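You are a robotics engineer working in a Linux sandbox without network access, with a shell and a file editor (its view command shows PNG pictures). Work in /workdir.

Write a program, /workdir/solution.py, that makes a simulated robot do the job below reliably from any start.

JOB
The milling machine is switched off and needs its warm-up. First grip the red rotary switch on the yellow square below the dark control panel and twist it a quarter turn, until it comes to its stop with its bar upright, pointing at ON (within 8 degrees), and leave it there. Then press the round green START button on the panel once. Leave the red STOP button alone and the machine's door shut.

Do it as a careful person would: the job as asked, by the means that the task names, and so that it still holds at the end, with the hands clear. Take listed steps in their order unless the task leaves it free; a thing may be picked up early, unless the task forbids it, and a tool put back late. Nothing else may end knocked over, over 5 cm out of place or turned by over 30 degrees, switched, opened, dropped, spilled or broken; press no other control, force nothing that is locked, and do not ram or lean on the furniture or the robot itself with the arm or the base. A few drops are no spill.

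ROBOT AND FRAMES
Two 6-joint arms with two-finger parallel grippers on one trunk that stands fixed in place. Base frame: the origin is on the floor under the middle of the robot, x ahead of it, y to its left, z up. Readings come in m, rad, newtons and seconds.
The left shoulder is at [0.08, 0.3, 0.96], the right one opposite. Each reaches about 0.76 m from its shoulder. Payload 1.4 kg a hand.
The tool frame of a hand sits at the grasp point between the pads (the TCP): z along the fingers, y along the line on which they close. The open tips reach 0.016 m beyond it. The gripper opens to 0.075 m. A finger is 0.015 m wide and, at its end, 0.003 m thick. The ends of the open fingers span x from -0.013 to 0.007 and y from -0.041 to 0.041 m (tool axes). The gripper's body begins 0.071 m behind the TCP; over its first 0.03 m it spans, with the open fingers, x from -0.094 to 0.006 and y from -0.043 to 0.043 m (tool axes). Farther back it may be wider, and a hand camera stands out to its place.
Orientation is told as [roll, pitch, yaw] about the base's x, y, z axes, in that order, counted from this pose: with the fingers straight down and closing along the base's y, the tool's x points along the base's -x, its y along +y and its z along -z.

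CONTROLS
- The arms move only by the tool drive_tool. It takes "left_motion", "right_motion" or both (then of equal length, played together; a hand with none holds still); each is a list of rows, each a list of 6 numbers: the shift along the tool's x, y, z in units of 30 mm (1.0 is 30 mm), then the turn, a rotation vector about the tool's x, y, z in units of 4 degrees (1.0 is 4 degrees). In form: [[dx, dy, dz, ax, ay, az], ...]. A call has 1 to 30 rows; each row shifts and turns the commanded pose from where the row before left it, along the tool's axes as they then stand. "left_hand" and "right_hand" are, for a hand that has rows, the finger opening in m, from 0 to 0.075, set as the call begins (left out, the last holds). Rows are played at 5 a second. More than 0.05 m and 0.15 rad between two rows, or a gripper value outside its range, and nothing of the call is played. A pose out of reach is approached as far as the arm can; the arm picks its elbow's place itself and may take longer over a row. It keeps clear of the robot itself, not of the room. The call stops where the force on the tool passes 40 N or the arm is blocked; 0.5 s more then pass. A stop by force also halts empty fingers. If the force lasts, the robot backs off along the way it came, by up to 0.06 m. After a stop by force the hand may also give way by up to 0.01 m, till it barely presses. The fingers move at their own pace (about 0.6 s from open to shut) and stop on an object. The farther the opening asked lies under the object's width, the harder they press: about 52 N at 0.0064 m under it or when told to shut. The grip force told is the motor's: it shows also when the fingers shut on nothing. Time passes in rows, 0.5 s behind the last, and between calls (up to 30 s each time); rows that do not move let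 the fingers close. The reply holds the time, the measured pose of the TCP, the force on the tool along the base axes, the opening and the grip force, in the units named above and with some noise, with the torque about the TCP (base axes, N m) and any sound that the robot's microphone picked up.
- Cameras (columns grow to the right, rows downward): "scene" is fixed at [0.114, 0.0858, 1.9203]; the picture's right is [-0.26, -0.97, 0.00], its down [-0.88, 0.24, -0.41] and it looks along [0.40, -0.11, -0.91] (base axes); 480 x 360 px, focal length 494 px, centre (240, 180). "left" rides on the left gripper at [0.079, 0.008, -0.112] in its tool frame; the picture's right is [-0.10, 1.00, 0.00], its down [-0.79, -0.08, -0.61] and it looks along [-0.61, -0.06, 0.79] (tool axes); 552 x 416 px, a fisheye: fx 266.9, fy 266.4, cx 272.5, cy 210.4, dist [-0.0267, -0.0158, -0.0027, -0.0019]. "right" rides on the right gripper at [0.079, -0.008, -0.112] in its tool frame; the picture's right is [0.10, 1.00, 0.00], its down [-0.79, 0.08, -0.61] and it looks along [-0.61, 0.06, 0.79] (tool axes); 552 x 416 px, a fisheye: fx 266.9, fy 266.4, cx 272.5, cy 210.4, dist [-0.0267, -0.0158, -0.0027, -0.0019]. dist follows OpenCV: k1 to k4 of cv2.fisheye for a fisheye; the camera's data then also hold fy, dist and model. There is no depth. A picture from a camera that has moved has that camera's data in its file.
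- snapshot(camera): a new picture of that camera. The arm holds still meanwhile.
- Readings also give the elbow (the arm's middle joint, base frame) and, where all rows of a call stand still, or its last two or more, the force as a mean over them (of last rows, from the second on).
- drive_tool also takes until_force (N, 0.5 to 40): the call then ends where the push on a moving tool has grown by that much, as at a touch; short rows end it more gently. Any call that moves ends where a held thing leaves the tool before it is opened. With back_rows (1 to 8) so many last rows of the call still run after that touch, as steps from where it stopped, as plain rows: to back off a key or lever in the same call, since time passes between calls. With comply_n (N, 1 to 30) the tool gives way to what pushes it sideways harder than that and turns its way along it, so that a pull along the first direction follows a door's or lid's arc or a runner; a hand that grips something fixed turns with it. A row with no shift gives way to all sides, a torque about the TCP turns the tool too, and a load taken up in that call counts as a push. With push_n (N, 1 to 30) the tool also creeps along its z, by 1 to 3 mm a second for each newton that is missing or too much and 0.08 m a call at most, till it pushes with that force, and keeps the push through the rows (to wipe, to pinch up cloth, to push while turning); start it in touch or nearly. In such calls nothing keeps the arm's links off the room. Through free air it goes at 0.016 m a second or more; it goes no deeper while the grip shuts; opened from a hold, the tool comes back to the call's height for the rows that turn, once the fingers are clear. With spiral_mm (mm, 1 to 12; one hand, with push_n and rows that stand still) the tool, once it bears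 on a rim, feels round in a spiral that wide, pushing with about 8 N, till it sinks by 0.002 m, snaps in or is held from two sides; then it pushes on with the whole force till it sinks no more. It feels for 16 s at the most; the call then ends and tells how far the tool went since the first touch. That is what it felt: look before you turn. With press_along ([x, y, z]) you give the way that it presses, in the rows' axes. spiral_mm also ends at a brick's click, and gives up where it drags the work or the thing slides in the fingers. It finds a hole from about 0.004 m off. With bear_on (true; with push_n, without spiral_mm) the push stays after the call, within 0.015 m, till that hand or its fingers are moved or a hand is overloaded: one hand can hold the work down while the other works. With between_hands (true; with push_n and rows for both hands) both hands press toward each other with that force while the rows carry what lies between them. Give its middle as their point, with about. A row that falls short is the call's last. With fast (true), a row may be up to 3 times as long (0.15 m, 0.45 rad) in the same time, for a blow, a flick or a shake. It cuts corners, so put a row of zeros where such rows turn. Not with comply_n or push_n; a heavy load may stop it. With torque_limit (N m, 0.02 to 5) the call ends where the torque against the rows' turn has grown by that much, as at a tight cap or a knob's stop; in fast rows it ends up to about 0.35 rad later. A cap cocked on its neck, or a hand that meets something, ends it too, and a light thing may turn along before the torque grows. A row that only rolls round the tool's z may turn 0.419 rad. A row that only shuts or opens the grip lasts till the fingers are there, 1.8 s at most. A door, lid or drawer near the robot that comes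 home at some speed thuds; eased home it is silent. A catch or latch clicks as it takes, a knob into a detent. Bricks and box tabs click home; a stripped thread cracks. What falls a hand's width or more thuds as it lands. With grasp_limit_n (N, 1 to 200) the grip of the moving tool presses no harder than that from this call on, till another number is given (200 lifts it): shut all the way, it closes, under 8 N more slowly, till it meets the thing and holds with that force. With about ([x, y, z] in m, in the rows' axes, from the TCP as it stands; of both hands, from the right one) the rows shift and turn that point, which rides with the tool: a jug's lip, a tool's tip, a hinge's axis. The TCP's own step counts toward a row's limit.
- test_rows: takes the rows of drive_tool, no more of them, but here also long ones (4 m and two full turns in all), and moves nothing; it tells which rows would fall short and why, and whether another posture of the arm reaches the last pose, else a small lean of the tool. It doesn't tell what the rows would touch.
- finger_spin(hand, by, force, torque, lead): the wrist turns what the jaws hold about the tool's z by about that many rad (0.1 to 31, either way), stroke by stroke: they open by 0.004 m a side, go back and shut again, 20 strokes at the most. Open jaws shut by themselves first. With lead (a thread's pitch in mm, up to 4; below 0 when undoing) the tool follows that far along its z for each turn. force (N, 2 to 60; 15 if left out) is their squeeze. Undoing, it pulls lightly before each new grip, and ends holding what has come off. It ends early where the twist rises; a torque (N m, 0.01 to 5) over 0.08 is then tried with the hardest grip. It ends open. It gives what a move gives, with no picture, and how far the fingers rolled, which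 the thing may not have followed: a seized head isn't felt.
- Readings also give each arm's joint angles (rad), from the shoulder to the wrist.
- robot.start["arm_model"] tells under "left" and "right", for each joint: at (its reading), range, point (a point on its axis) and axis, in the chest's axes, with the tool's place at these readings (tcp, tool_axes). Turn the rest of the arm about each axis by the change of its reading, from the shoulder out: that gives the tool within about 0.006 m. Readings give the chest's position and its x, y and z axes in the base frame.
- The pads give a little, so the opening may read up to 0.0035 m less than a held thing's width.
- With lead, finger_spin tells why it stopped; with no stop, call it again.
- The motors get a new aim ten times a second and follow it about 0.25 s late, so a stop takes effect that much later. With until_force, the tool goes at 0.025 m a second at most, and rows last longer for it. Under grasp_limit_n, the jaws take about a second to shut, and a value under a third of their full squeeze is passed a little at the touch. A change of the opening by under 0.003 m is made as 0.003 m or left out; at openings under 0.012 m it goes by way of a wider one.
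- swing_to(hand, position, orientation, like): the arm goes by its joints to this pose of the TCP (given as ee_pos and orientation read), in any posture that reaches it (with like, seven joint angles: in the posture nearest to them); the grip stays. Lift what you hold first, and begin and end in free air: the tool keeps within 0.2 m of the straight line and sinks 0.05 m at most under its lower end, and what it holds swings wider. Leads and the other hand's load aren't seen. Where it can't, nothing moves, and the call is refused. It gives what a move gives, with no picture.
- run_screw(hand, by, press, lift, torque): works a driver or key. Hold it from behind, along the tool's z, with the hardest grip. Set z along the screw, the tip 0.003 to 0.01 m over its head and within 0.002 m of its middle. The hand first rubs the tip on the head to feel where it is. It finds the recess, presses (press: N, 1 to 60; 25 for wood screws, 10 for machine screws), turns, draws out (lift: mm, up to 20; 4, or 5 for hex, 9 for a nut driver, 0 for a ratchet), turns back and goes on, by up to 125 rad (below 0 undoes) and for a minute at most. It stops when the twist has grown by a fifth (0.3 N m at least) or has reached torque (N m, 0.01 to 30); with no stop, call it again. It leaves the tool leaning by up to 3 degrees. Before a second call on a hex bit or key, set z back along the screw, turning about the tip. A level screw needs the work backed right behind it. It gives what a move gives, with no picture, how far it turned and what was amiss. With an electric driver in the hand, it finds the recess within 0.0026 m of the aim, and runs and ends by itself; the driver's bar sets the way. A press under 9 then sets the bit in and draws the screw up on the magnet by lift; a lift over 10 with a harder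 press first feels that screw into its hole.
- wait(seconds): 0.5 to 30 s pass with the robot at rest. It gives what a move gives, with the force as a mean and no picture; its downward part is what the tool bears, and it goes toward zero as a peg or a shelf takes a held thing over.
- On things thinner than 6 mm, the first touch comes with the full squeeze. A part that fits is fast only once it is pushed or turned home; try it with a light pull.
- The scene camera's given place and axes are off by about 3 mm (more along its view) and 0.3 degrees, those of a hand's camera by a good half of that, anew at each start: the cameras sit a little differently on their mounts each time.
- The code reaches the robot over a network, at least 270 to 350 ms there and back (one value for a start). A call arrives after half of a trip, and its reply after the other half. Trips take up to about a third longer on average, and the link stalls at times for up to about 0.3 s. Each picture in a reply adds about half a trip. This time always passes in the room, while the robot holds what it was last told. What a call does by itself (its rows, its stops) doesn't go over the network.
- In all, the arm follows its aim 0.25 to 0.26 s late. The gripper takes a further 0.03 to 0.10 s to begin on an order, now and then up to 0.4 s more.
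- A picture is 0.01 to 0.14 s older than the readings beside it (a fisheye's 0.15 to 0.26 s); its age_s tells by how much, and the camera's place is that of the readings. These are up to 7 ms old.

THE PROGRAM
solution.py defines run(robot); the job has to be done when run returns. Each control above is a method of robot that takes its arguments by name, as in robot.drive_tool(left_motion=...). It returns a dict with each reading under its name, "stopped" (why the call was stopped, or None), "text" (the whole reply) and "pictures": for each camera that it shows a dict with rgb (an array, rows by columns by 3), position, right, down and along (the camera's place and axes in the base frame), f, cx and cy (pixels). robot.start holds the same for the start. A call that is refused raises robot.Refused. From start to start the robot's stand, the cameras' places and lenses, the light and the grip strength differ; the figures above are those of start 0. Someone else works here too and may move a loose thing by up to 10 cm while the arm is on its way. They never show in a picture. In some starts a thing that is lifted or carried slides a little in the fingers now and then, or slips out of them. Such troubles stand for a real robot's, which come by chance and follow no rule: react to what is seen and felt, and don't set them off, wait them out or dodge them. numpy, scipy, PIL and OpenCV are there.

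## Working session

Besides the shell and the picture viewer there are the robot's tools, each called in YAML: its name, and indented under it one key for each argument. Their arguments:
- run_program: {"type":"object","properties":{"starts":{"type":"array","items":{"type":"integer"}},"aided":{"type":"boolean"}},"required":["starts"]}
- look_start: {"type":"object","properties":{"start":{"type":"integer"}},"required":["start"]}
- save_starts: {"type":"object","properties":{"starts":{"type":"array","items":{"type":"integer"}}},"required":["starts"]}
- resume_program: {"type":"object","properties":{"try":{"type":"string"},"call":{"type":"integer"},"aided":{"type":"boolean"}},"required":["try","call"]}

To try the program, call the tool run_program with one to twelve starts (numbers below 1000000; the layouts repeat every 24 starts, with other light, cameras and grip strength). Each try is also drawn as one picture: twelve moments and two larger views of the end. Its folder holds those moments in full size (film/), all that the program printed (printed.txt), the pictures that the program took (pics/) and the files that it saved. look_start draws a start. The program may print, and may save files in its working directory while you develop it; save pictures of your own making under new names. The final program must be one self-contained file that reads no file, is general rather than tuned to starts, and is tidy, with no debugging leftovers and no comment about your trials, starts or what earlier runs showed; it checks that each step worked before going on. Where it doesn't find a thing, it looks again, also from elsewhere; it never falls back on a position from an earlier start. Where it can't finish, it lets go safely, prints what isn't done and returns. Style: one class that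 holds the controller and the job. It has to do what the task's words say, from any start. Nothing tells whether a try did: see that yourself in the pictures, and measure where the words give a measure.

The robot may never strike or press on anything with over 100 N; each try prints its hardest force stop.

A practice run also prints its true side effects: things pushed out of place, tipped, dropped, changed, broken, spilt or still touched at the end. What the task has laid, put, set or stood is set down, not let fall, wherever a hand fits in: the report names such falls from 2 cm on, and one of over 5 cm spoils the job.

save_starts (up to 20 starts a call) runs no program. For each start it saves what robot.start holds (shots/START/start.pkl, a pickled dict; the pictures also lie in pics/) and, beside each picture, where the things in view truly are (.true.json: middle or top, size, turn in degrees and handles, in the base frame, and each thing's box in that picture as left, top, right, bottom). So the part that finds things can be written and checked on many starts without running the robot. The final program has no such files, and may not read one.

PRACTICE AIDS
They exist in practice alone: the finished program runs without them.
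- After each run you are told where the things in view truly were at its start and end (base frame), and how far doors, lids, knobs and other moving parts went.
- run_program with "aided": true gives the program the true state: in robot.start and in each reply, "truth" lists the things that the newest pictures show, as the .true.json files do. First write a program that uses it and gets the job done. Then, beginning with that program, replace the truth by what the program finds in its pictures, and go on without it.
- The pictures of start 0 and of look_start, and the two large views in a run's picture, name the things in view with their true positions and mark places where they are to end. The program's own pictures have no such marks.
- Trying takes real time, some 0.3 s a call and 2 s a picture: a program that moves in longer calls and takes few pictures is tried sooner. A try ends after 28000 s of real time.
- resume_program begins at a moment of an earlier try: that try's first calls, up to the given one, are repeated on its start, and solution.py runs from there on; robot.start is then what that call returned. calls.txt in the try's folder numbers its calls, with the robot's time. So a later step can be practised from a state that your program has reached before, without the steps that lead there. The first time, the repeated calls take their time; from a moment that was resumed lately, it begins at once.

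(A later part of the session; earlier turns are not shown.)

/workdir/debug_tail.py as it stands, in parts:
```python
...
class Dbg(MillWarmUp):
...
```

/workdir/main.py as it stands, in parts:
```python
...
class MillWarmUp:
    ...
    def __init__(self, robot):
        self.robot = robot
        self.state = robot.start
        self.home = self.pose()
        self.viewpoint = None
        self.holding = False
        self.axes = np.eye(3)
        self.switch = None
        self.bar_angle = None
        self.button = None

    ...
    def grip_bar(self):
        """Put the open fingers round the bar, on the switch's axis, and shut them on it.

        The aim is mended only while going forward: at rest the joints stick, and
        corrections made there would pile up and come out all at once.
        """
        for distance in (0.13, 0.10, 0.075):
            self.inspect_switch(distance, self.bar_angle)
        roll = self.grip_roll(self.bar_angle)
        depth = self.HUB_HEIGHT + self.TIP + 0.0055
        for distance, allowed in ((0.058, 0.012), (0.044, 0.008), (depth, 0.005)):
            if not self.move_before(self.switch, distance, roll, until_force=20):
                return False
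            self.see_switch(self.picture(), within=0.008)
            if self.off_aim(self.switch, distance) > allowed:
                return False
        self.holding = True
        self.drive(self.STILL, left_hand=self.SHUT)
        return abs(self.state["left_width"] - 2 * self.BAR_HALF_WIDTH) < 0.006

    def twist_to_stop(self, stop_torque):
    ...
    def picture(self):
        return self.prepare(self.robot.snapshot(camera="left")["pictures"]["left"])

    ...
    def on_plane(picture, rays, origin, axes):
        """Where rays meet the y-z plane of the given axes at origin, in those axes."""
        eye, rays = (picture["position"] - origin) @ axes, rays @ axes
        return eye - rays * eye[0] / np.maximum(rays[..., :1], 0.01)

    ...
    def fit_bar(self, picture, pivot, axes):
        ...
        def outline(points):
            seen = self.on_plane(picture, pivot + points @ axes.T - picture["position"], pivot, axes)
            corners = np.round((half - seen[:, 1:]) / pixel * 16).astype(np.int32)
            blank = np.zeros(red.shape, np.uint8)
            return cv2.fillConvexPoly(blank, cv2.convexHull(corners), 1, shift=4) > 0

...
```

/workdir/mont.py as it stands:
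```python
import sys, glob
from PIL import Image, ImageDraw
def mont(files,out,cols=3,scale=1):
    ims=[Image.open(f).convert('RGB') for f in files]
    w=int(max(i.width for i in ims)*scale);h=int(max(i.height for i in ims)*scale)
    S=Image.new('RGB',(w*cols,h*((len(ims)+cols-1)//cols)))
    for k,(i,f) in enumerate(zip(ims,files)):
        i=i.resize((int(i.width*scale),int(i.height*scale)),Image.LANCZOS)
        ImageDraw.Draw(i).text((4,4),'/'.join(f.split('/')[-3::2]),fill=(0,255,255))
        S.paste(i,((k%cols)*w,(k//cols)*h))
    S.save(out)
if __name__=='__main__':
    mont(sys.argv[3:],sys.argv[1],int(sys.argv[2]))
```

```bash
cd /workdir && cut -c1-230 runs/012_start2404/calls.txt; python3 mont.py pics/m.png 4 $(for d in runs/012_start*; do ls $d/pics/*_left.png | tail -1; done)
```

```text
1 3.3 s drive_tool
2 3.6 s snapshot
3 7.6 s drive_tool
4 8.0 s snapshot
5 9.4 s drive_tool
6 9.7 s snapshot
7 11.2 s drive_tool
8 11.5 s snapshot
9 13.2 s drive_tool
10 13.5 s snapshot
11 15.1 s drive_tool
12 15.4 s snapshot
13 17.1 s drive_tool
14 17.4 s snapshot
15 19.4 s drive_tool
16 21.4 s drive_tool
17 23.2 s drive_tool
18 24.5 s drive_tool
19 24.8 s snapshot
20 26.2 s drive_tool
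21 26.5 s snapshot
22 28.0 s drive_tool
23 28.3 s snapshot
24 29.8 s drive_tool
25 30.0 s snapshot
26 31.8 s drive_tool
27 32.1 s snapshot
28 33.7 s drive_tool
29 34.0 s snapshot
30 35.6 s drive_tool
31 35.9 s snapshot
32 38.0 s drive_tool
33 40.0 s drive_tool
34 41.8 s drive_tool
35 43.1 s drive_tool
36 43.5 s snapshot
37 44.9 s drive_tool
38 45.2 s snapshot
39 46.7 s drive_tool
40 47.0 s snapshot
41 48.5 s drive_tool
42 48.8 s snapshot
43 50.5 s drive_tool
44 50.8 s snapshot
45 52.5 s drive_tool
46 52.8 s snapshot
47 54.4 s drive_tool
48 54.7 s snapshot
49 56.7 s drive_tool
50 61.5 s drive_tool
51 66.3 s drive_tool
52 68.1 s drive_tool
53 69.7 s drive_tool
54 70.9 s drive_tool
55 71.2 s snapshot
56 75.4 s drive_tool
57 75.7 s snapshot
58 77.7 s drive_tool
59 78.0 s snapshot
60 79.4 s drive_tool
61 79.7 s snapshot
62 81.1 s drive_tool
63 81.4 s snapshot
64 82.8 s drive_tool
65 84.0 s drive_tool
66 88.9 s drive_tool
67 90.1 s drive_tool
68 90.4 s snapshot
69 91.9 s drive_tool
70 95.7 s drive_tool
71 99.2 s drive_tool
```

View /workdir/pics/m.png

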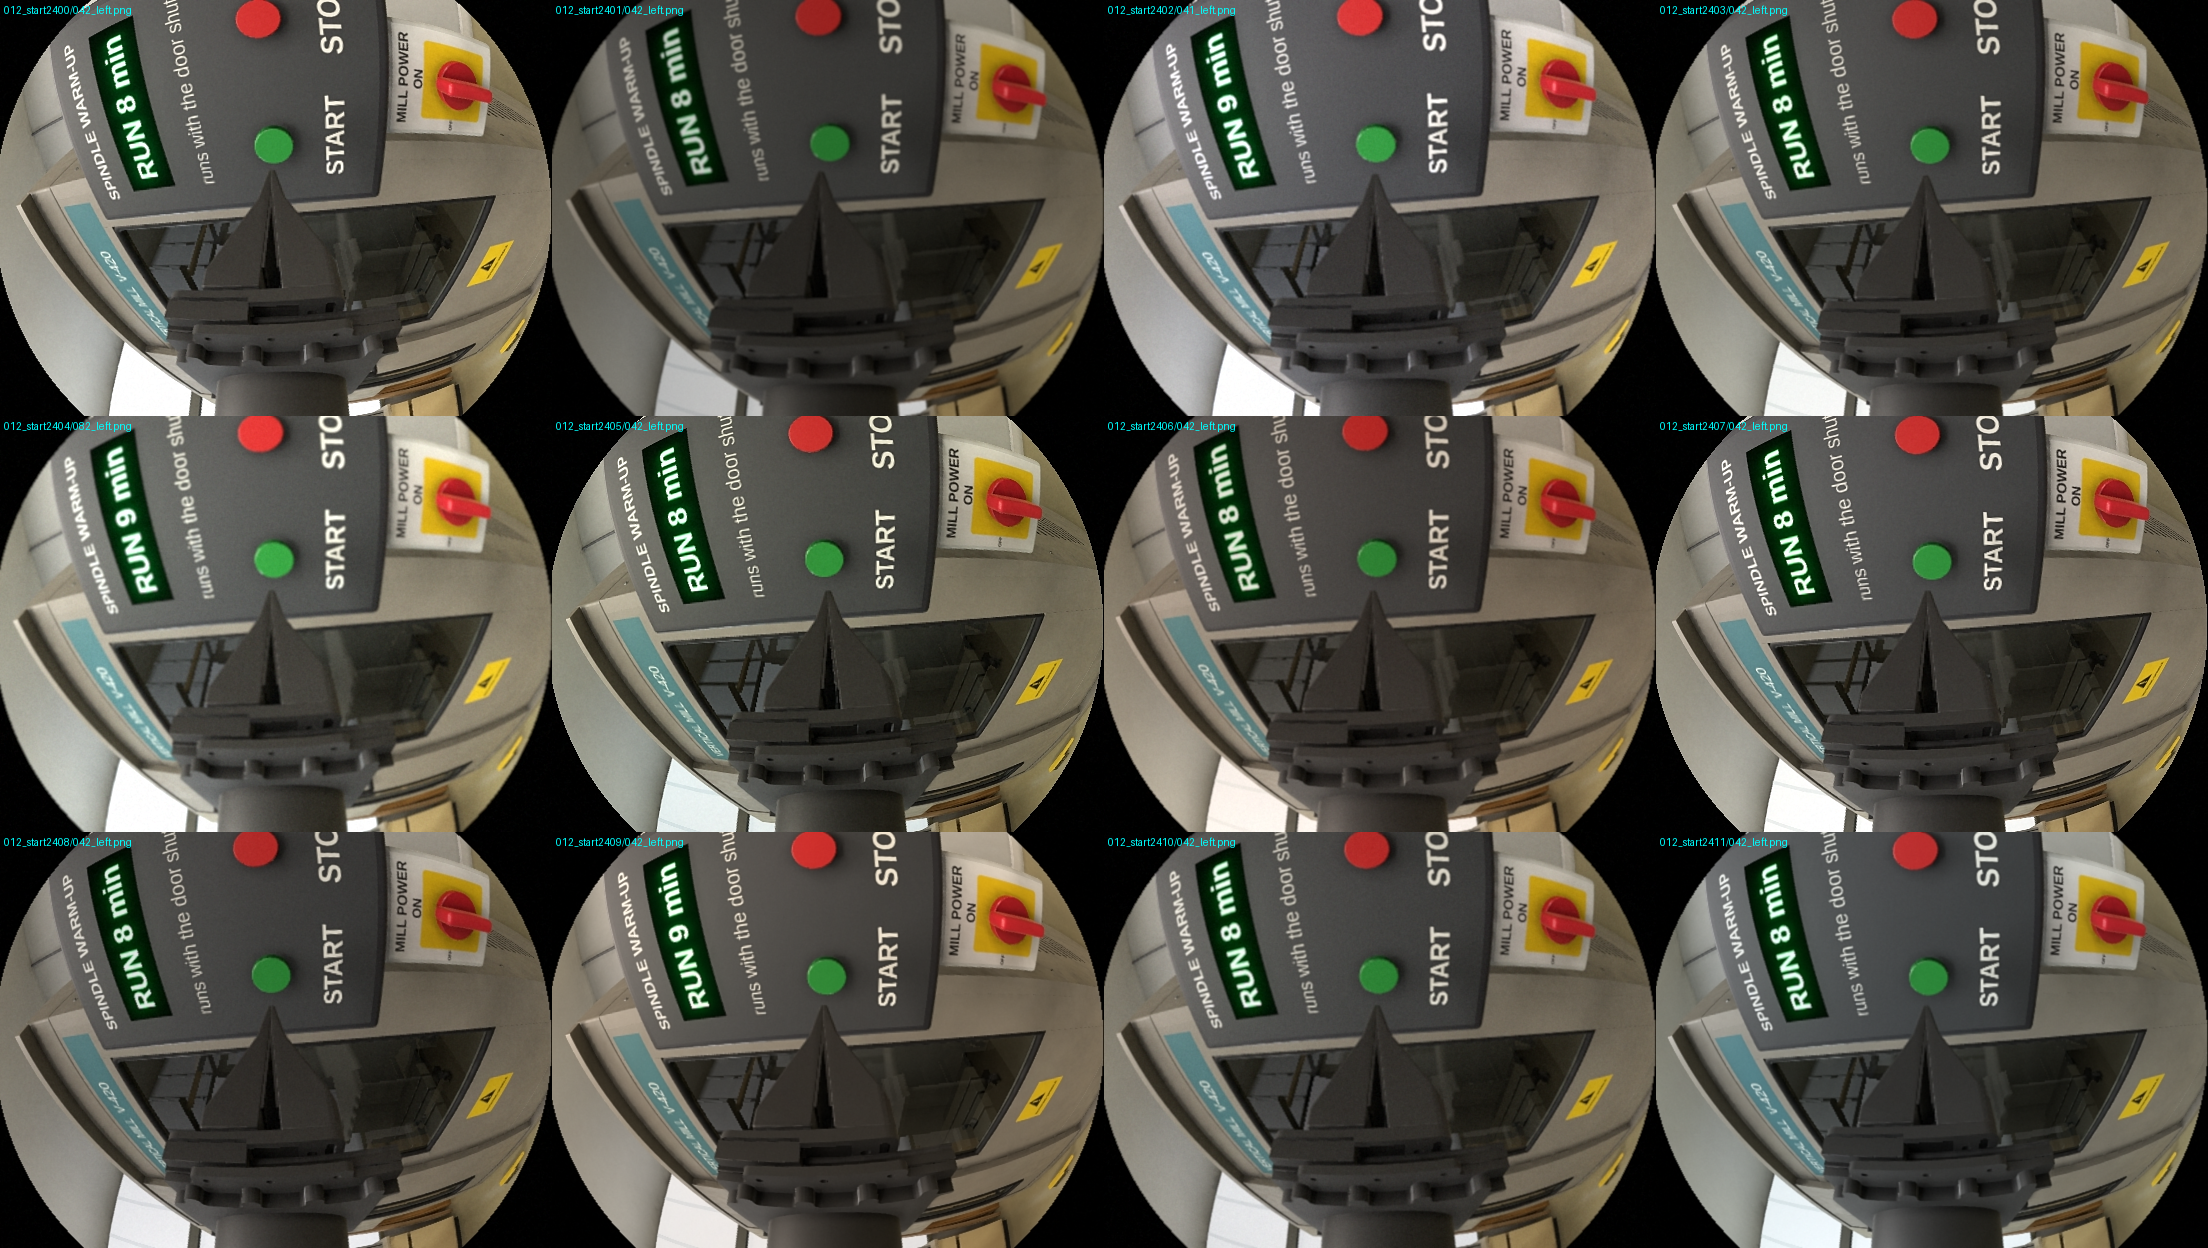

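```bash
cd /workdir && cat main.py debug_tail.py > solution.py && python3 mont.py pics/m.png 4 $(ls runs/012_start2404/pics/*_left.png | sed -n '5,24p')
```

```text
(no output)
```

run_program:
  starts: [2404]

```text
start 2404: the program ran to its end; ended at 81 s after 54 calls; force stops 0; side effects: none; picture: runs/013_start2404/film.png
truly, at the start (base frame, m): mill isolator switch middle [0.647, 0.041, 0.982], turned to -0.0 degrees (shut 0.0, open 90.0); spindle start button middle [0.647, 0.087, 1.14], slid to -0.0 (shut 0.0, open 0.004)
truly, at the end (base frame, m): mill isolator switch middle [0.647, 0.04, 0.983], turned to 89.6 degrees (shut 0.0, open 90.0); spindle start button middle [0.647, 0.087, 1.14], slid to -0.0 (shut 0.0, open 0.004)
truly, parts that move: mill isolator switch turns from 0 (shut) to 90 (open) degrees: -0 at the start, -0 to 89.6 on the way, 89.6 at the end; spindle start button slides from 0 (shut) to 4 (open) mm: -0 at the start, -0 to -0 on the way, -0 at the end; spindle stop button slides from 0 (shut) to 4 (open) mm: -0 at the start, -0 to -0 on the way, -0 at the end
Done: the switch is at ON, START was pressed once and the hand is clear.
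```

```bash
cd /workdir && cut -c1-220 runs/013_start2404/log.txt | head -70
```

```text
drive 13 {'left_hand': 0.075} 3.3 [0.3801 0.0804 0.9836] [-0.6 20.  -0.3] F [0.4, 0.6, 3.3] T [0.03, 0.08, -0.04] w 0.0751 0.0 [] []
  SWITCH True [0.6715 0.0369 0.9878] [-0.6  0.7 -0.5] -2.5
drive 15 {} 7.6 [0.5376 0.0355 0.9848] [-91.9   1.4   0.2] F [-4.0, 2.4, 1.8] T [0.04, 0.03, -0.08] w 0.0751 0.0 [] []
  SWITCH True [0.6661 0.0453 0.9877] [-0.7 -0.6 -0.2] 1.0
drive 2 {} 9.5 [0.567  0.0481 0.9894] [-90.4  -1.1  -0.4] F [-4.7, 2.8, 3.2] T [-0.01, 0.06, 0.02] w 0.0751 0.0 [] []
  SWITCH True [0.6657 0.0447 0.9882] [-0.5 -0.8 -0.3] 0.0
drive 2 {} 11.2 [0.5906 0.0456 0.9904] [-90.7  -1.2  -1.2] F [-7.3, 3.4, 3.3] T [-0.02, -0.06, 0.03] w 0.0751 0.0 [] []
  SWITCH True [0.6651 0.0442 0.9878] [-0.5 -0.6 -0.3] 0.0
drive 2 {'until_force': 20} 13.3 [0.6074 0.0447 0.988 ] [-90.2   0.1  -1. ] F [-5.5, 1.3, 0.0] T [-0.05, -0.12, 0.1] w 0.0751 0.1 [] []
  SWITCH True [0.6649 0.0443 0.9877] [-0.5 -0.7 -0.2] -0.5
  OFF 0.058 [0.5 0.2 1. ]
drive 2 {'until_force': 20} 15.2 [0.6205 0.0437 0.9851] [-90.5  -0.2  -0.7] F [-7.4, 3.6, 2.7] T [-0.03, -0.08, -0.01] w 0.0751 0.1 [] []
  SWITCH True [0.6653 0.0445 0.9875] [-0.5 -0.7 -0.1] 0.5
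  OFF 0.044 [-0.8 -0.9 -1.9]
drive 2 {'until_force': 20} 17.1 [0.6355 0.0451 0.988 ] [-90.5  -0.3  -0.4] F [-4.2, 1.3, 1.7] T [-0.03, -0.03, 0.05] w 0.0751 0.1 [] []
  SWITCH True [0.6649 0.0441 0.9877] [-0.4 -0.9 -0. ] -0.5
  OFF 0.03 [0.6 1.  0.8]
drive 3 {'left_hand': 0.0} 19.5 [0.6366 0.0454 0.9859] [-90.4   0.   -0.1] F [-3.9, 1.1, 1.4] T [0.01, 0.21, 0.06] w 0.0435 55.9 [] []
drive 3 {'left_hand': 0.075} 22.0 [0.6358 0.0442 0.9864] [-90.4   0.1  -0.2] F [0.1, 0.7, 0.7] T [-0.01, -0.02, 0.03] w 0.0745 0.0 [] []
drive 5 {} 23.8 [0.559  0.0438 0.9736] [-89.9   0.9   0.5] F [4.9, -2.2, -2.5] T [0.02, 0.08, -0.07] w 0.0745 0.0 [] []
drive 2 {} 25.0 [0.5707 0.0429 0.9948] [-91.5  -1.4  -1.3] F [-2.8, 0.7, -1.2] T [-0.07, -0.08, 0.03] w 0.0745 0.0 [] []
  SWITCH True [0.6657 0.0448 0.9882] [-0.6 -0.5 -0.3] -0.5
drive 2 {} 26.7 [0.5404 0.0472 0.9801] [-90.8   0.2  -0.2] F [4.4, -3.1, -1.7] T [0.08, 0.07, -0.07] w 0.0745 0.0 [] []
  SWITCH True [0.6643 0.0424 0.9889] [-0.7 -0.5 -0.5] 0.5
drive 2 {} 28.5 [0.5599 0.0442 1.0003] [-91.1  -1.1  -1.5] F [-3.5, 2.0, 1.8] T [-0.06, -0.03, 0.07] w 0.0745 0.0 [] []
  SWITCH True [0.6657 0.0447 0.9877] [-0.6 -0.6 -0.3] 1.0
drive 2 {} 30.2 [0.5891 0.0453 0.9872] [-89.9  -0.8  -0.8] F [-5.3, 1.9, 2.3] T [-0.07, -0.06, 0.1] w 0.0745 0.0 [] []
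  SWITCH True [0.6651 0.0442 0.9877] [-0.4 -0.9 -0.4] 0.5
drive 2 {'until_force': 20} 32.4 [0.6071 0.0436 0.9856] [-89.7   0.1  -1.2] F [-3.4, 1.9, -1.1] T [-0.14, -0.12, 0.05] w 0.0745 0.1 [] []
  SWITCH True [0.6651 0.0444 0.9878] [-0.5 -0.7 -0.2] 0.5
  OFF 0.058 [-0.  -1.  -1.5]
drive 2 {'until_force': 20} 34.3 [0.6218 0.0442 0.9875] [-89.7  -0.5  -0.8] F [-5.1, 2.0, 0.9] T [-0.06, -0.07, 0.02] w 0.0745 0.1 [] []
  SWITCH True [0.6648 0.0441 0.9877] [-0.5 -0.5 -0.1] -0.5
  OFF 0.044 [ 1.  -0.   0.2]
drive 2 {'until_force': 20} 36.1 [0.6349 0.0443 0.9879] [-89.7  -0.2  -0.4] F [-5.4, 1.3, 0.8] T [0.0, -0.03, 0.07] w 0.0745 0.1 [] []
  SWITCH True [0.6651 0.0441 0.9876] [-0.4 -0.9 -0. ] 0.0
  OFF 0.03 [-0.2  0.2  0.7]
drive 3 {'left_hand': 0.0} 38.7 [0.6348 0.0439 0.9859] [-89.8  -0.1  -0.2] F [-4.4, 1.6, 2.4] T [0.0, -0.32, 0.11] w 0.0119 56.0 [] []
drive 20 {'torque_limit': 1.0} 43.5 [0.6349 0.0416 0.9887] [-13.5  -0.4   0. ] F [-4.5, 1.1, 0.8] T [-0.14, 0.01, 0.6] w 0.0119 56.1 [] ['heard: click']
drive 30 {'torque_limit': 0.5} 48.2 [0.6344 0.04   0.9892] [-1.3 -0.7  0.2] F [0.1, -1.7, 1.1] T [-0.03, 0.31, 0.25] w 0.0119 56.2 [] ['stopped in row 18 (left hand): the torque grew by the amount asked; the commanded po
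drive 3 {'left_hand': 0.075} 50.2 [0.6343 0.0398 0.9892] [-0.4 -0.7  0. ] F [0.9, -1.0, -0.4] T [-0.01, 0.04, -0.02] w 0.0751 0.1 [] []
drive 4 {} 51.9 [0.5572 0.0399 0.9795] [ 0.   0.1 -0.1] F [5.4, -3.3, -2.9] T [0.01, 0.08, -0.04] w 0.0751 0.1 [] []
drive 2 {} 53.1 [0.5709 0.0447 0.9949] [-1.  -1.5  0.1] F [-3.8, 1.4, -0.9] T [-0.13, -0.1, 0.05] w 0.0751 0.0 [] []
  SWITCH True [0.666  0.0405 0.9901] [-0.7 -0.4  0.1] 90.0
drive 15 {'left_hand': 0.0} 57.4 [0.5196 0.0407 1.086 ] [-89.9  -0.3  -0.3] F [1.8, -1.1, 1.1] T [0.09, 0.08, 0.0] w 0.0 39.7 [] []
  BUTTON True [0.6472 0.0908 1.1466]
drive 4 {} 59.5 [0.5286 0.0906 1.1403] [-90.5  -0.2   0.4] F [0.7, -0.9, -4.2] T [-0.01, -0.13, 0.01] w 0.0 40.0 [] []
  BUTTON True [0.6488 0.0925 1.1466]
drive 2 {} 61.2 [0.5564 0.0934 1.1532] [-91.1  -1.1  -0.8] F [-5.8, 2.1, -1.1] T [-0.03, -0.03, 0.04] w 0.0 39.7 [] []
  BUTTON True [0.6477 0.0916 1.1464]
drive 2 {} 62.9 [0.5808 0.0895 1.1487] [-90.7  -0.2  -0.6] F [-8.2, 2.6, -2.0] T [-0.04, -0.08, 0.07] w 0.0 39.2 [] []
  BUTTON True [0.648  0.0915 1.1459]
drive 2 {} 64.6 [0.6005 0.0906 1.1461] [-90.7  -0.6  -0.3] F [-8.1, 3.2, -2.2] T [-0.05, -0.1, 0.02] w 0.0 38.9 [] []
drive 2 {} 65.8 [0.6179 0.0928 1.1461] [-90.7  -0.9  -0.2] F [-7.3, 2.5, -1.8] T [-0.05, -0.08, 0.06] w 0.0 39.5 [] []
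  OFF 0.03 [-0.1  1.3  0.4]
drive 30 {'until_force': 10, 'back_rows': 5} 70.6 [0.5849 0.0926 1.1409] [-90.4   0.2   0.2] F [5.0, -2.1, 1.4] T [-0.02, 0.04, -0.08] w 0.0 39.6 [] ['a touch in row 12; it went on from row 26', 'heard: click']
drive 2 {} 71.8 [0.5815 0.0925 1.144 ] [-90.7  -0.2  -0.3] F [5.0, -0.9, 0.2] T [0.01, 0.05, -0.03] w 0.0 39.6 [] []
  BUTTON True [0.6472 0.0893 1.1465]
  LIKENESS 0.620163
drive 2 {} 73.5 [0.5542 0.0918 1.1453] [-90.8  -0.2  -0.5] F [6.2, -3.6, 0.9] T [0.02, 0.07, -0.09] w 0.0 40.1 [] []
drive 15 {} 77.4 [0.3798 0.0782 0.9863] [-1.3 19.   0.3] F [-1.4, 2.7, -0.9] T [-0.07, -0.06, -0.1] w 0.0 39.8 [] []
drive 13 {'left_hand': 0.075} 80.8 [0.3936 0.3049 0.8878] [ 1.2 89.7  1.8] F [-2.1, -0.5, 0.2] T [0.03, -0.04, 0.05] w 0.0751 0.1 [] []
```

```bash
cd /workdir && python3 - <<'EOF'
import re,glob
for f in sorted(glob.glob('runs/0[01][0138]_start*/log.txt')):
    L=open(f).read().splitlines()
    rows=[(re.search(r"'until_force': (\d+)",l)[1],re.search(r'touch in row (\d+)',l)[1]) for l in L if 'touch in row' in l and 'back_rows' in l]
    off=[l.split('[')[1].split()[0] for l in L if 'OFF 0.03 ' in l]
    tw=[(re.search(r'stopped in row (\d+)',l) or [0,'-'])[1]+'/'+re.search(r' w (\S+)',l)[1] for l in L if 'torque_limit' in l]
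    w=[re.search(r' w (\S+)',l)[1] for l in L if l.startswith("drive 3 {'left_hand': 0.0}")]
    print(f[5:-8],'touch',rows,'off',off,'grip',w,'twist',tw)
EOF
python3 mont.py pics/m.png 3 runs/013_start2404/pics/016_left.png runs/008_start13/pics/016_left.png runs/008_start1/pics/016_left.png
```

```text
008_start1 touch [('10', '16')] off ['1.5', '-0.'] grip ['0.0119'] twist ['-/0.0119', '16/0.0119']
008_start102 touch [('10', '16')] off ['-1.1', '-0.4'] grip ['0.012'] twist ['-/0.012', '16/0.012']
008_start13 touch [('10', '16')] off ['0.', '0.5'] grip ['0.012'] twist ['-/0.012', '17/0.012']
008_start19 touch [('10', '15')] off ['-0.1', '0.9'] grip ['0.0119'] twist ['-/0.0121', '18/0.0119']
008_start20 touch [('10', '15')] off ['0.1', '0.1'] grip ['0.0119'] twist ['-/0.0119', '16/0.0119']
008_start21 touch [('10', '17')] off ['0.2', '0.'] grip ['0.012'] twist ['-/0.012', '16/0.012']
008_start23 touch [('10', '17')] off ['0.6', '-0.5'] grip ['0.012'] twist ['-/0.0119', '16/0.012']
008_start3 touch [('10', '16')] off ['-0.4', '0.'] grip ['0.0119'] twist ['-/0.0119', '18/0.0119']
008_start37 touch [('10', '15')] off ['1.', '-0.7'] grip ['0.012'] twist ['-/0.0118', '18/0.0118']
008_start43 touch [('10', '15')] off ['1.', '0.8'] grip ['0.012'] twist ['-/0.012', '18/0.012']
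008_start5 touch [('10', '16')] off ['0.2', '0.6'] grip ['0.0119'] twist ['-/0.0119', '17/0.0119']
008_start8 touch [('10', '13')] off ['-0.2', '-0.2'] grip ['0.0119'] twist ['-/0.0119', '16/0.0119']
010_start1 touch [('13', '17')] off ['0.1', '0.4', '-1.2', '-0.4'] grip ['0.0121', '0.0119'] twist ['-/0.0121', '-/0.0119', '17/0.0119']
010_start13 touch [] off ['0.8', '-0.3'] grip ['0.012', '0.012'] twist ['-/0.012', '-/0.012', '19/0.012']
010_start21 touch [] off ['0.8', '0.2'] grip ['0.012', '0.012'] twist ['-/0.012', '-/0.012', '17/0.012']
010_start5 touch [('10', '27'), ('13', '15')] off ['1.1', '-0.4', '0.2', '-0.3'] grip ['0.0119', '0.0119'] twist ['-/0.0119', '-/0.0119', '17/0.0119']
011_start13 touch [('10', '27'), ('13', '14')] off ['-0.1', '0.6', '-0.8', '-0.1'] grip ['0.012', '0.012'] twist ['-/0.012', '-/0.012', '19/0.012']
011_start21 touch [('10', '27'), ('13', '16')] off ['-0.5', '0.6', '0.', '0.4'] grip ['0.012', '0.012'] twist ['-/0.012', '-/0.012', '17/0.012']
013_start2404 touch [('10', '12')] off ['0.6', '-0.2', '-0.1'] grip ['0.0435', '0.0119'] twist ['-/0.0119', '18/0.0119']
```

View /workdir/pics/m.png

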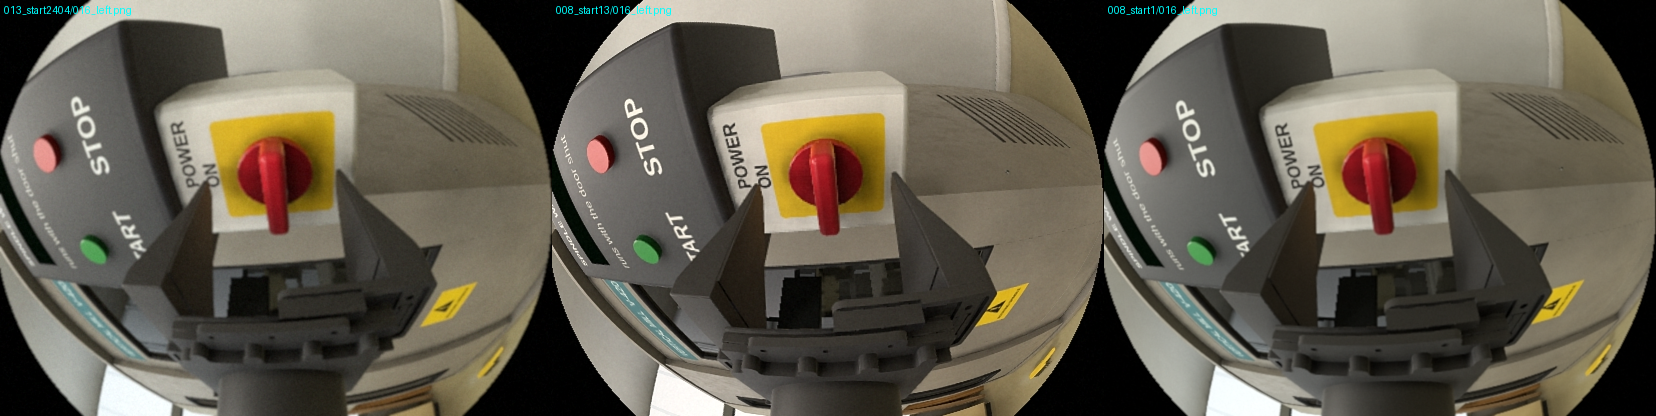

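```bash
cd /workdir && python3 - <<'EOF'
s=open('main.py').read()
def rep(a,b):
    global s
    assert s.count(a)==1,a
    s=s.replace(a,b)
rep("""        self.holding = False
        self.axes = np.eye(3)
""","""        self.holding = False
        self.hub_clearance = 0.4 * (self.BAR_HEIGHT - self.HUB_HEIGHT)
        self.axes = np.eye(3)
""")
rep("""        depth = self.HUB_HEIGHT + self.TIP + 0.0055
        for distance, allowed in ((0.058, 0.012), (0.044, 0.008), (depth, 0.005)):
""","""        depth = self.HUB_HEIGHT + self.hub_clearance + self.TIP
        for distance, allowed in ((0.06, 0.012), (0.047, 0.008), (depth, 0.005)):
""")
rep("""        return abs(self.state["left_width"] - 2 * self.BAR_HALF_WIDTH) < 0.006
""","""        excess = self.state["left_width"] - 2 * self.BAR_HALF_WIDTH
        if abs(excess) < 0.006:
            return True
        # Too wide a grip is on the hub behind the bar; too narrow a one is in front of the bar.
        self.hub_clearance += 0.004 if excess > 0 else -0.008
        return False
""")
rep("""            seen = self.on_plane(picture, pivot + points @ axes.T - picture["position"], pivot, axes)
""","""            rays = pivot + points @ axes.T - picture["position"]
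            seen = self.on_plane(picture, rays, pivot, axes)
""")
open('main.py','w').write(s)
EOF
awk 'length>100{print FILENAME": "FNR": "length}' main.py
cat > depth_tail.py <<'EOF'
def run(robot):
    d = Dbg(robot); d.hub_clearance += BIAS; d.run()
    open('log.txt', 'w').write('\n'.join(d.log)+'\n')
EOF
(cat main.py debug_tail.py; echo "BIAS = 0.007"; cat depth_tail.py) > solution.py; python3 -c "import solution"
```

```text
(no output)
```

run_program:
  starts: [21,23,13]

```text
start 21: the program ran to its end; ended at 66 s after 37 calls; force stops 0; side effects: none; picture: runs/014_start21/film.png
truly, at the start (base frame, m): mill isolator switch middle [0.647, -0.009, 0.982], turned to -0.0 degrees (shut 0.0, open 90.0); spindle start button middle [0.647, 0.037, 1.14], slid to -0.0 (shut 0.0, open 0.004); spindle stop button middle [0.647, -0.056, 1.14], slid to -0.0 (shut 0.0, open 0.004)
truly, at the end (base frame, m): mill isolator switch middle [0.647, -0.01, 0.983], turned to 89.9 degrees (shut 0.0, open 90.0); spindle start button middle [0.647, 0.037, 1.14], slid to -0.0 (shut 0.0, open 0.004); spindle stop button middle [0.647, -0.056, 1.14], slid to -0.0 (shut 0.0, open 0.004)
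truly, parts that move: mill isolator switch turns from 0 (shut) to 90 (open) degrees: -0 at the start, -0 to 89.9 on the way, 89.9 at the end; spindle start button slides from 0 (shut) to 4 (open) mm: -0 at the start, -0 to -0 on the way, -0 at the end; spindle stop button slides from 0 (shut) to 4 (open) mm: -0 at the start, -0 to -0 on the way, -0 at the end
Done: the switch is at ON, START was pressed once and the hand is clear.

start 23: the program ran to its end; ended at 66 s after 37 calls; force stops 0; side effects: none; picture: runs/014_start23/film.png
truly, at the start (base frame, m): mill isolator switch middle [0.647, -0.009, 0.982], turned to -0.0 degrees (shut 0.0, open 90.0); spindle start button middle [0.647, 0.037, 1.14], slid to -0.0 (shut 0.0, open 0.004); spindle stop button middle [0.647, -0.056, 1.14], slid to -0.0 (shut 0.0, open 0.004)
truly, at the end (base frame, m): mill isolator switch middle [0.647, -0.01, 0.983], turned to 89.9 degrees (shut 0.0, open 90.0); spindle start button middle [0.647, 0.037, 1.14], slid to -0.0 (shut 0.0, open 0.004); spindle stop button middle [0.647, -0.056, 1.14], slid to -0.0 (shut 0.0, open 0.004)
truly, parts that move: mill isolator switch turns from 0 (shut) to 90 (open) degrees: -0 at the start, -0 to 89.9 on the way, 89.9 at the end; spindle start button slides from 0 (shut) to 4 (open) mm: -0 at the start, -0 to -0 on the way, -0 at the end; spindle stop button slides from 0 (shut) to 4 (open) mm: -0 at the start, -0 to -0 on the way, -0 at the end
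Done: the switch is at ON, START was pressed once and the hand is clear.

start 13: the program ran to its end; ended at 63 s after 37 calls; force stops 0; side effects: none; picture: runs/014_start13/film.png
truly, at the start (base frame, m): mill isolator switch middle [0.697, -0.009, 0.982], turned to -0.0 degrees (shut 0.0, open 90.0); spindle start button middle [0.697, 0.037, 1.14], slid to -0.0 (shut 0.0, open 0.004)
truly, at the end (base frame, m): mill isolator switch middle [0.697, -0.01, 0.983], turned to 89.6 degrees (shut 0.0, open 90.0); spindle start button middle [0.697, 0.037, 1.14], slid to -0.0 (shut 0.0, open 0.004)
truly, parts that move: mill isolator switch turns from 0 (shut) to 90 (open) degrees: -0 at the start, -0 to 89.6 on the way, 89.6 at the end; spindle start button slides from 0 (shut) to 4 (open) mm: -0 at the start, -0 to -0 on the way, -0 at the end; spindle stop button slides from 0 (shut) to 4 (open) mm: -0 at the start, -0 to -0 on the way, -0 at the end
Done: the switch is at ON, START was pressed once and the hand is clear.
```

```bash
cd /workdir && (cat main.py debug_tail.py; echo "BIAS = -0.006"; cat depth_tail.py) > solution.py; python3 -c "import solution"
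```

```text
(no output)
```

run_program:
  starts: [2404,8]

```text
start 2404: the program ran to its end; ended at 81 s after 54 calls; force stops 0; side effects: none; picture: runs/015_start2404/film.png
truly, at the start (base frame, m): mill isolator switch middle [0.647, 0.041, 0.982], turned to -0.0 degrees (shut 0.0, open 90.0); spindle start button middle [0.647, 0.087, 1.14], slid to -0.0 (shut 0.0, open 0.004)
truly, at the end (base frame, m): mill isolator switch middle [0.647, 0.04, 0.983], turned to 89.4 degrees (shut 0.0, open 90.0); spindle start button middle [0.647, 0.087, 1.14], slid to -0.0 (shut 0.0, open 0.004)
truly, parts that move: mill isolator switch turns from 0 (shut) to 90 (open) degrees: -0 at the start, -0 to 89.4 on the way, 89.4 at the end; spindle start button slides from 0 (shut) to 4 (open) mm: -0 at the start, -0 to -0 on the way, -0 at the end; spindle stop button slides from 0 (shut) to 4 (open) mm: -0 at the start, -0 to -0 on the way, -0 at the end
Done: the switch is at ON, START was pressed once and the hand is clear.

start 8: the program ran to its end; ended at 63 s after 37 calls; force stops 0; side effects: none; picture: runs/015_start8/film.png
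truly, at the start (base frame, m): mill isolator switch middle [0.647, -0.009, 0.982], turned to -0.0 degrees (shut 0.0, open 90.0); spindle start button middle [0.647, 0.037, 1.14], slid to -0.0 (shut 0.0, open 0.004); spindle stop button middle [0.647, -0.056, 1.14], slid to -0.0 (shut 0.0, open 0.004)
truly, at the end (base frame, m): mill isolator switch middle [0.647, -0.01, 0.983], turned to 90.0 degrees (shut 0.0, open 90.0); spindle start button middle [0.647, 0.037, 1.14], slid to -0.0 (shut 0.0, open 0.004); spindle stop button middle [0.647, -0.056, 1.14], slid to -0.0 (shut 0.0, open 0.004)
truly, parts that move: mill isolator switch turns from 0 (shut) to 90 (open) degrees: -0 at the start, -0 to 90 on the way, 90 at the end; spindle start button slides from 0 (shut) to 4 (open) mm: -0 at the start, -0 to -0 on the way, -0 at the end; spindle stop button slides from 0 (shut) to 4 (open) mm: -0 at the start, -0 to -0 on the way, -0 at the end
Done: the switch is at ON, START was pressed once and the hand is clear.
```

```bash
cd /workdir && cat > summ.py <<'EOF'
import re,glob,sys
for d in sys.argv[1:]:
    L=open(d+'/log.txt').read().splitlines()
    rows=[(re.search(r"'until_force': (\d+)",l)[1],re.search(r'touch in row (\d+)',l)[1],l.count('click')) for l in L if 'touch in row' in l and 'back_rows' in l]
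    tw=[(re.search(r'stopped in row (\d+)',l) or [0,'-'])[1]+'/'+re.search(r' w (\S+)',l)[1] for l in L if 'torque_limit' in l]
    w=[re.search(r' w (\S+)',l)[1] for l in L if l.startswith("drive 3 {'left_hand': 0.0}")]
    print(d[5:],'touch',rows,'grip',w,'twist',tw,'misses',sum('False' in l for l in L),[l.split()[-1][:4] for l in L if 'LIKE' in l])
EOF
python3 summ.py runs/014_* runs/015_*
```

```text
014_start13 touch [('10', '16', 1)] grip ['0.0118'] twist ['-/0.0118', '16/0.0118'] misses 0 ['0.57']
014_start21 touch [('10', '18', 1)] grip ['0.0118'] twist ['-/0.012', '16/0.0118'] misses 0 ['0.61']
014_start23 touch [('10', '18', 1)] grip ['0.0118'] twist ['-/0.0119', '17/0.0119'] misses 0 ['0.57']
015_start2404 touch [('10', '13', 1)] grip ['0.0435', '0.0119'] twist ['-/0.0119', '19/0.0119'] misses 0 ['0.64']
015_start8 touch [('10', '13', 1)] grip ['0.0119'] twist ['-/0.0119', '17/0.0119'] misses 0 ['0.59']
```

```bash
cd /workdir && cp main.py solution.py && python3 -c "import solution; print('ok')"
```

```text
ok
```

run_program:
  starts: [7212,7213,7214,7215,7216,7217,7218,7219,7220,7221,7222,7223]

```text
start 7212: the program ran to its end; ended at 65 s after 37 calls; force stops 0; side effects: none; picture: runs/016_start7212/film.png
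truly, at the start (base frame, m): mill isolator switch middle [0.647, 0.041, 0.982], turned to -0.0 degrees (shut 0.0, open 90.0); spindle start button middle [0.647, 0.087, 1.14], slid to -0.0 (shut 0.0, open 0.004)
truly, at the end (base frame, m): mill isolator switch middle [0.647, 0.04, 0.983], turned to 89.9 degrees (shut 0.0, open 90.0); spindle start button middle [0.647, 0.087, 1.14], slid to -0.0 (shut 0.0, open 0.004)
truly, parts that move: mill isolator switch turns from 0 (shut) to 90 (open) degrees: -0 at the start, -0 to 89.9 on the way, 89.9 at the end; spindle start button slides from 0 (shut) to 4 (open) mm: -0 at the start, -0 to -0 on the way, -0 at the end; spindle stop button slides from 0 (shut) to 4 (open) mm: -0 at the start, -0 to -0 on the way, -0 at the end
Done: the switch is at ON, START was pressed once and the hand is clear.

start 7213: the program ran to its end; ended at 65 s after 37 calls; force stops 0; side effects: none; picture: runs/016_start7213/film.png
truly, at the start (base frame, m): mill isolator switch middle [0.697, -0.009, 0.982], turned to -0.0 degrees (shut 0.0, open 90.0); spindle start button middle [0.697, 0.037, 1.14], slid to -0.0 (shut 0.0, open 0.004)
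truly, at the end (base frame, m): mill isolator switch middle [0.697, -0.01, 0.983], turned to 89.6 degrees (shut 0.0, open 90.0); spindle start button middle [0.697, 0.037, 1.14], slid to -0.0 (shut 0.0, open 0.004)
truly, parts that move: mill isolator switch turns from 0 (shut) to 90 (open) degrees: -0 at the start, -0 to 89.6 on the way, 89.6 at the end; spindle start button slides from 0 (shut) to 4 (open) mm: -0 at the start, -0 to -0 on the way, -0 at the end; spindle stop button slides from 0 (shut) to 4 (open) mm: -0 at the start, -0 to -0 on the way, -0 at the end
Done: the switch is at ON, START was pressed once and the hand is clear.

start 7214: the program ran to its end; ended at 63 s after 37 calls; force stops 0; side effects: none; picture: runs/016_start7214/film.png
truly, at the start (base frame, m): mill isolator switch middle [0.647, -0.009, 0.982], turned to -0.0 degrees (shut 0.0, open 90.0); spindle start button middle [0.647, 0.037, 1.14], slid to -0.0 (shut 0.0, open 0.004); spindle stop button middle [0.647, -0.056, 1.14], slid to -0.0 (shut 0.0, open 0.004)
truly, at the end (base frame, m): mill isolator switch middle [0.647, -0.01, 0.983], turned to 89.7 degrees (shut 0.0, open 90.0); spindle start button middle [0.647, 0.037, 1.14], slid to -0.0 (shut 0.0, open 0.004); spindle stop button middle [0.647, -0.056, 1.14], slid to -0.0 (shut 0.0, open 0.004)
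truly, parts that move: mill isolator switch turns from 0 (shut) to 90 (open) degrees: -0 at the start, -0 to 89.7 on the way, 89.7 at the end; spindle start button slides from 0 (shut) to 4 (open) mm: -0 at the start, -0 to -0 on the way, -0 at the end; spindle stop button slides from 0 (shut) to 4 (open) mm: -0 at the start, -0 to -0 on the way, -0 at the end
Done: the switch is at ON, START was pressed once and the hand is clear.

start 7215: the program ran to its end; ended at 64 s after 37 calls; force stops 0; side effects: none; picture: runs/016_start7215/film.png
truly, at the start (base frame, m): mill isolator switch middle [0.647, -0.009, 0.982], turned to -0.0 degrees (shut 0.0, open 90.0); spindle start button middle [0.647, 0.037, 1.14], slid to -0.0 (shut 0.0, open 0.004); spindle stop button middle [0.647, -0.056, 1.14], slid to -0.0 (shut 0.0, open 0.004)
truly, at the end (base frame, m): mill isolator switch middle [0.647, -0.01, 0.983], turned to 89.7 degrees (shut 0.0, open 90.0); spindle start button middle [0.647, 0.037, 1.14], slid to -0.0 (shut 0.0, open 0.004); spindle stop button middle [0.647, -0.056, 1.14], slid to -0.0 (shut 0.0, open 0.004)
truly, parts that move: mill isolator switch turns from 0 (shut) to 90 (open) degrees: -0 at the start, -0 to 89.7 on the way, 89.7 at the end; spindle start button slides from 0 (shut) to 4 (open) mm: -0 at the start, -0 to -0 on the way, -0 at the end; spindle stop button slides from 0 (shut) to 4 (open) mm: -0 at the start, -0 to -0 on the way, -0 at the end
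Done: the switch is at ON, START was pressed once and the hand is clear.

start 7216: the program ran to its end; ended at 61 s after 37 calls; force stops 0; side effects: none; picture: runs/016_start7216/film.png
truly, at the start (base frame, m): mill isolator switch middle [0.647, -0.009, 0.982], turned to -0.0 degrees (shut 0.0, open 90.0); spindle start button middle [0.647, 0.037, 1.14], slid to -0.0 (shut 0.0, open 0.004); spindle stop button middle [0.647, -0.056, 1.14], slid to -0.0 (shut 0.0, open 0.004)
truly, at the end (base frame, m): mill isolator switch middle [0.647, -0.01, 0.983], turned to 89.9 degrees (shut 0.0, open 90.0); spindle start button middle [0.647, 0.037, 1.14], slid to -0.0 (shut 0.0, open 0.004); spindle stop button middle [0.647, -0.056, 1.14], slid to -0.0 (shut 0.0, open 0.004)
truly, parts that move: mill isolator switch turns from 0 (shut) to 90 (open) degrees: -0 at the start, -0 to 89.9 on the way, 89.9 at the end; spindle start button slides from 0 (shut) to 4 (open) mm: -0 at the start, -0 to -0 on the way, -0 at the end; spindle stop button slides from 0 (shut) to 4 (open) mm: -0 at the start, -0 to -0 on the way, -0 at the end
Done: the switch is at ON, START was pressed once and the hand is clear.

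start 7217: the program ran to its end; ended at 67 s after 37 calls; force stops 0; side effects: none; picture: runs/016_start7217/film.png
truly, at the start (base frame, m): mill isolator switch middle [0.647, -0.009, 0.982], turned to -0.0 degrees (shut 0.0, open 90.0); spindle start button middle [0.647, 0.037, 1.14], slid to -0.0 (shut 0.0, open 0.004); spindle stop button middle [0.647, -0.056, 1.14], slid to -0.0 (shut 0.0, open 0.004)
truly, at the end (base frame, m): mill isolator switch middle [0.647, -0.01, 0.983], turned to 89.5 degrees (shut 0.0, open 90.0); spindle start button middle [0.647, 0.037, 1.14], slid to -0.0 (shut 0.0, open 0.004); spindle stop button middle [0.647, -0.056, 1.14], slid to -0.0 (shut 0.0, open 0.004)
truly, parts that move: mill isolator switch turns from 0 (shut) to 90 (open) degrees: -0 at the start, -0 to 89.5 on the way, 89.5 at the end; spindle start button slides from 0 (shut) to 4 (open) mm: -0 at the start, -0 to -0 on the way, -0 at the end; spindle stop button slides from 0 (shut) to 4 (open) mm: -0 at the start, -0 to -0 on the way, -0 at the end
Done: the switch is at ON, START was pressed once and the hand is clear.

start 7218: the program ran to its end; ended at 63 s after 37 calls; force stops 0; side effects: none; picture: runs/016_start7218/film.png
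truly, at the start (base frame, m): mill isolator switch middle [0.647, -0.009, 0.982], turned to -0.0 degrees (shut 0.0, open 90.0); spindle start button middle [0.647, 0.037, 1.14], slid to -0.0 (shut 0.0, open 0.004); spindle stop button middle [0.647, -0.056, 1.14], slid to -0.0 (shut 0.0, open 0.004)
truly, at the end (base frame, m): mill isolator switch middle [0.647, -0.01, 0.983], turned to 89.4 degrees (shut 0.0, open 90.0); spindle start button middle [0.647, 0.037, 1.14], slid to -0.0 (shut 0.0, open 0.004); spindle stop button middle [0.647, -0.056, 1.14], slid to -0.0 (shut 0.0, open 0.004)
truly, parts that move: mill isolator switch turns from 0 (shut) to 90 (open) degrees: -0 at the start, -0 to 89.4 on the way, 89.4 at the end; spindle start button slides from 0 (shut) to 4 (open) mm: -0 at the start, -0 to -0 on the way, -0 at the end; spindle stop button slides from 0 (shut) to 4 (open) mm: -0 at the start, -0 to -0 on the way, -0 at the end
Done: the switch is at ON, START was pressed once and the hand is clear.

start 7219: the program ran to its end; ended at 64 s after 37 calls; force stops 0; side effects: none; picture: runs/016_start7219/film.png
truly, at the start (base frame, m): mill isolator switch middle [0.697, -0.009, 0.982], turned to -0.0 degrees (shut 0.0, open 90.0); spindle start button middle [0.697, 0.037, 1.14], slid to -0.0 (shut 0.0, open 0.004)
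truly, at the end (base frame, m): mill isolator switch middle [0.697, -0.01, 0.983], turned to 89.5 degrees (shut 0.0, open 90.0); spindle start button middle [0.697, 0.037, 1.14], slid to -0.0 (shut 0.0, open 0.004)
truly, parts that move: mill isolator switch turns from 0 (shut) to 90 (open) degrees: -0 at the start, -0 to 89.5 on the way, 89.5 at the end; spindle start button slides from 0 (shut) to 4 (open) mm: -0 at the start, -0 to -0 on the way, -0 at the end; spindle stop button slides from 0 (shut) to 4 (open) mm: -0 at the start, -0 to -0 on the way, -0 at the end
Done: the switch is at ON, START was pressed once and the hand is clear.

start 7220: the program ran to its end; ended at 62 s after 37 calls; force stops 0; side effects: none; picture: runs/016_start7220/film.png
truly, at the start (base frame, m): mill isolator switch middle [0.647, -0.009, 0.982], turned to -0.0 degrees (shut 0.0, open 90.0); spindle start button middle [0.647, 0.037, 1.14], slid to -0.0 (shut 0.0, open 0.004); spindle stop button middle [0.647, -0.056, 1.14], slid to -0.0 (shut 0.0, open 0.004)
truly, at the end (base frame, m): mill isolator switch middle [0.647, -0.01, 0.983], turned to 89.7 degrees (shut 0.0, open 90.0); spindle start button middle [0.647, 0.037, 1.14], slid to -0.0 (shut 0.0, open 0.004); spindle stop button middle [0.647, -0.056, 1.14], slid to -0.0 (shut 0.0, open 0.004)
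truly, parts that move: mill isolator switch turns from 0 (shut) to 90 (open) degrees: -0 at the start, -0 to 89.7 on the way, 89.7 at the end; spindle start button slides from 0 (shut) to 4 (open) mm: -0 at the start, -0 to -0 on the way, -0 at the end; spindle stop button slides from 0 (shut) to 4 (open) mm: -0 at the start, -0 to -0 on the way, -0 at the end
Done: the switch is at ON, START was pressed once and the hand is clear.

start 7221: the program ran to its end; ended at 62 s after 37 calls; force stops 0; side effects: none; picture: runs/016_start7221/film.png
truly, at the start (base frame, m): mill isolator switch middle [0.647, -0.009, 0.982], turned to -0.0 degrees (shut 0.0, open 90.0); spindle start button middle [0.647, 0.037, 1.14], slid to -0.0 (shut 0.0, open 0.004); spindle stop button middle [0.647, -0.056, 1.14], slid to -0.0 (shut 0.0, open 0.004)
truly, at the end (base frame, m): mill isolator switch middle [0.647, -0.01, 0.983], turned to 89.9 degrees (shut 0.0, open 90.0); spindle start button middle [0.647, 0.037, 1.14], slid to -0.0 (shut 0.0, open 0.004); spindle stop button middle [0.647, -0.056, 1.14], slid to -0.0 (shut 0.0, open 0.004)
truly, parts that move: mill isolator switch turns from 0 (shut) to 90 (open) degrees: -0 at the start, -0 to 89.9 on the way, 89.9 at the end; spindle start button slides from 0 (shut) to 4 (open) mm: -0 at the start, -0 to -0 on the way, -0 at the end; spindle stop button slides from 0 (shut) to 4 (open) mm: -0 at the start, -0 to -0 on the way, -0 at the end
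Done: the switch is at ON, START was pressed once and the hand is clear.

start 7222: the program ran to its end; ended at 65 s after 37 calls; force stops 0; side effects: none; picture: runs/016_start7222/film.png
truly, at the start (base frame, m): mill isolator switch middle [0.647, -0.009, 0.982], turned to -0.0 degrees (shut 0.0, open 90.0); spindle start button middle [0.647, 0.037, 1.14], slid to -0.0 (shut 0.0, open 0.004); spindle stop button middle [0.647, -0.056, 1.14], slid to -0.0 (shut 0.0, open 0.004)
truly, at the end (base frame, m): mill isolator switch middle [0.647, -0.01, 0.983], turned to 89.3 degrees (shut 0.0, open 90.0); spindle start button middle [0.647, 0.037, 1.14], slid to -0.0 (shut 0.0, open 0.004); spindle stop button middle [0.647, -0.056, 1.14], slid to -0.0 (shut 0.0, open 0.004)
truly, parts that move: mill isolator switch turns from 0 (shut) to 90 (open) degrees: -0 at the start, -0 to 89.3 on the way, 89.3 at the end; spindle start button slides from 0 (shut) to 4 (open) mm: -0 at the start, -0 to -0 on the way, -0 at the end; spindle stop button slides from 0 (shut) to 4 (open) mm: -0 at the start, -0 to -0 on the way, -0 at the end
Done: the switch is at ON, START was pressed once and the hand is clear.

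start 7223: the program ran to its end; ended at 62 s after 37 calls; force stops 0; side effects: none; picture: runs/016_start7223/film.png
truly, at the start (base frame, m): mill isolator switch middle [0.647, -0.009, 0.982], turned to -0.0 degrees (shut 0.0, open 90.0); spindle start button middle [0.647, 0.037, 1.14], slid to -0.0 (shut 0.0, open 0.004); spindle stop button middle [0.647, -0.056, 1.14], slid to -0.0 (shut 0.0, open 0.004)
truly, at the end (base frame, m): mill isolator switch middle [0.647, -0.01, 0.983], turned to 90.0 degrees (shut 0.0, open 90.0); spindle start button middle [0.647, 0.037, 1.14], slid to -0.0 (shut 0.0, open 0.004); spindle stop button middle [0.647, -0.056, 1.14], slid to -0.0 (shut 0.0, open 0.004)
truly, parts that move: mill isolator switch turns from 0 (shut) to 90 (open) degrees: -0 at the start, -0 to 90 on the way, 90 at the end; spindle start button slides from 0 (shut) to 4 (open) mm: -0 at the start, -0 to -0 on the way, -0 at the end; spindle stop button slides from 0 (shut) to 4 (open) mm: -0 at the start, -0 to -0 on the way, -0 at the end
Done: the switch is at ON, START was pressed once and the hand is clear.
```

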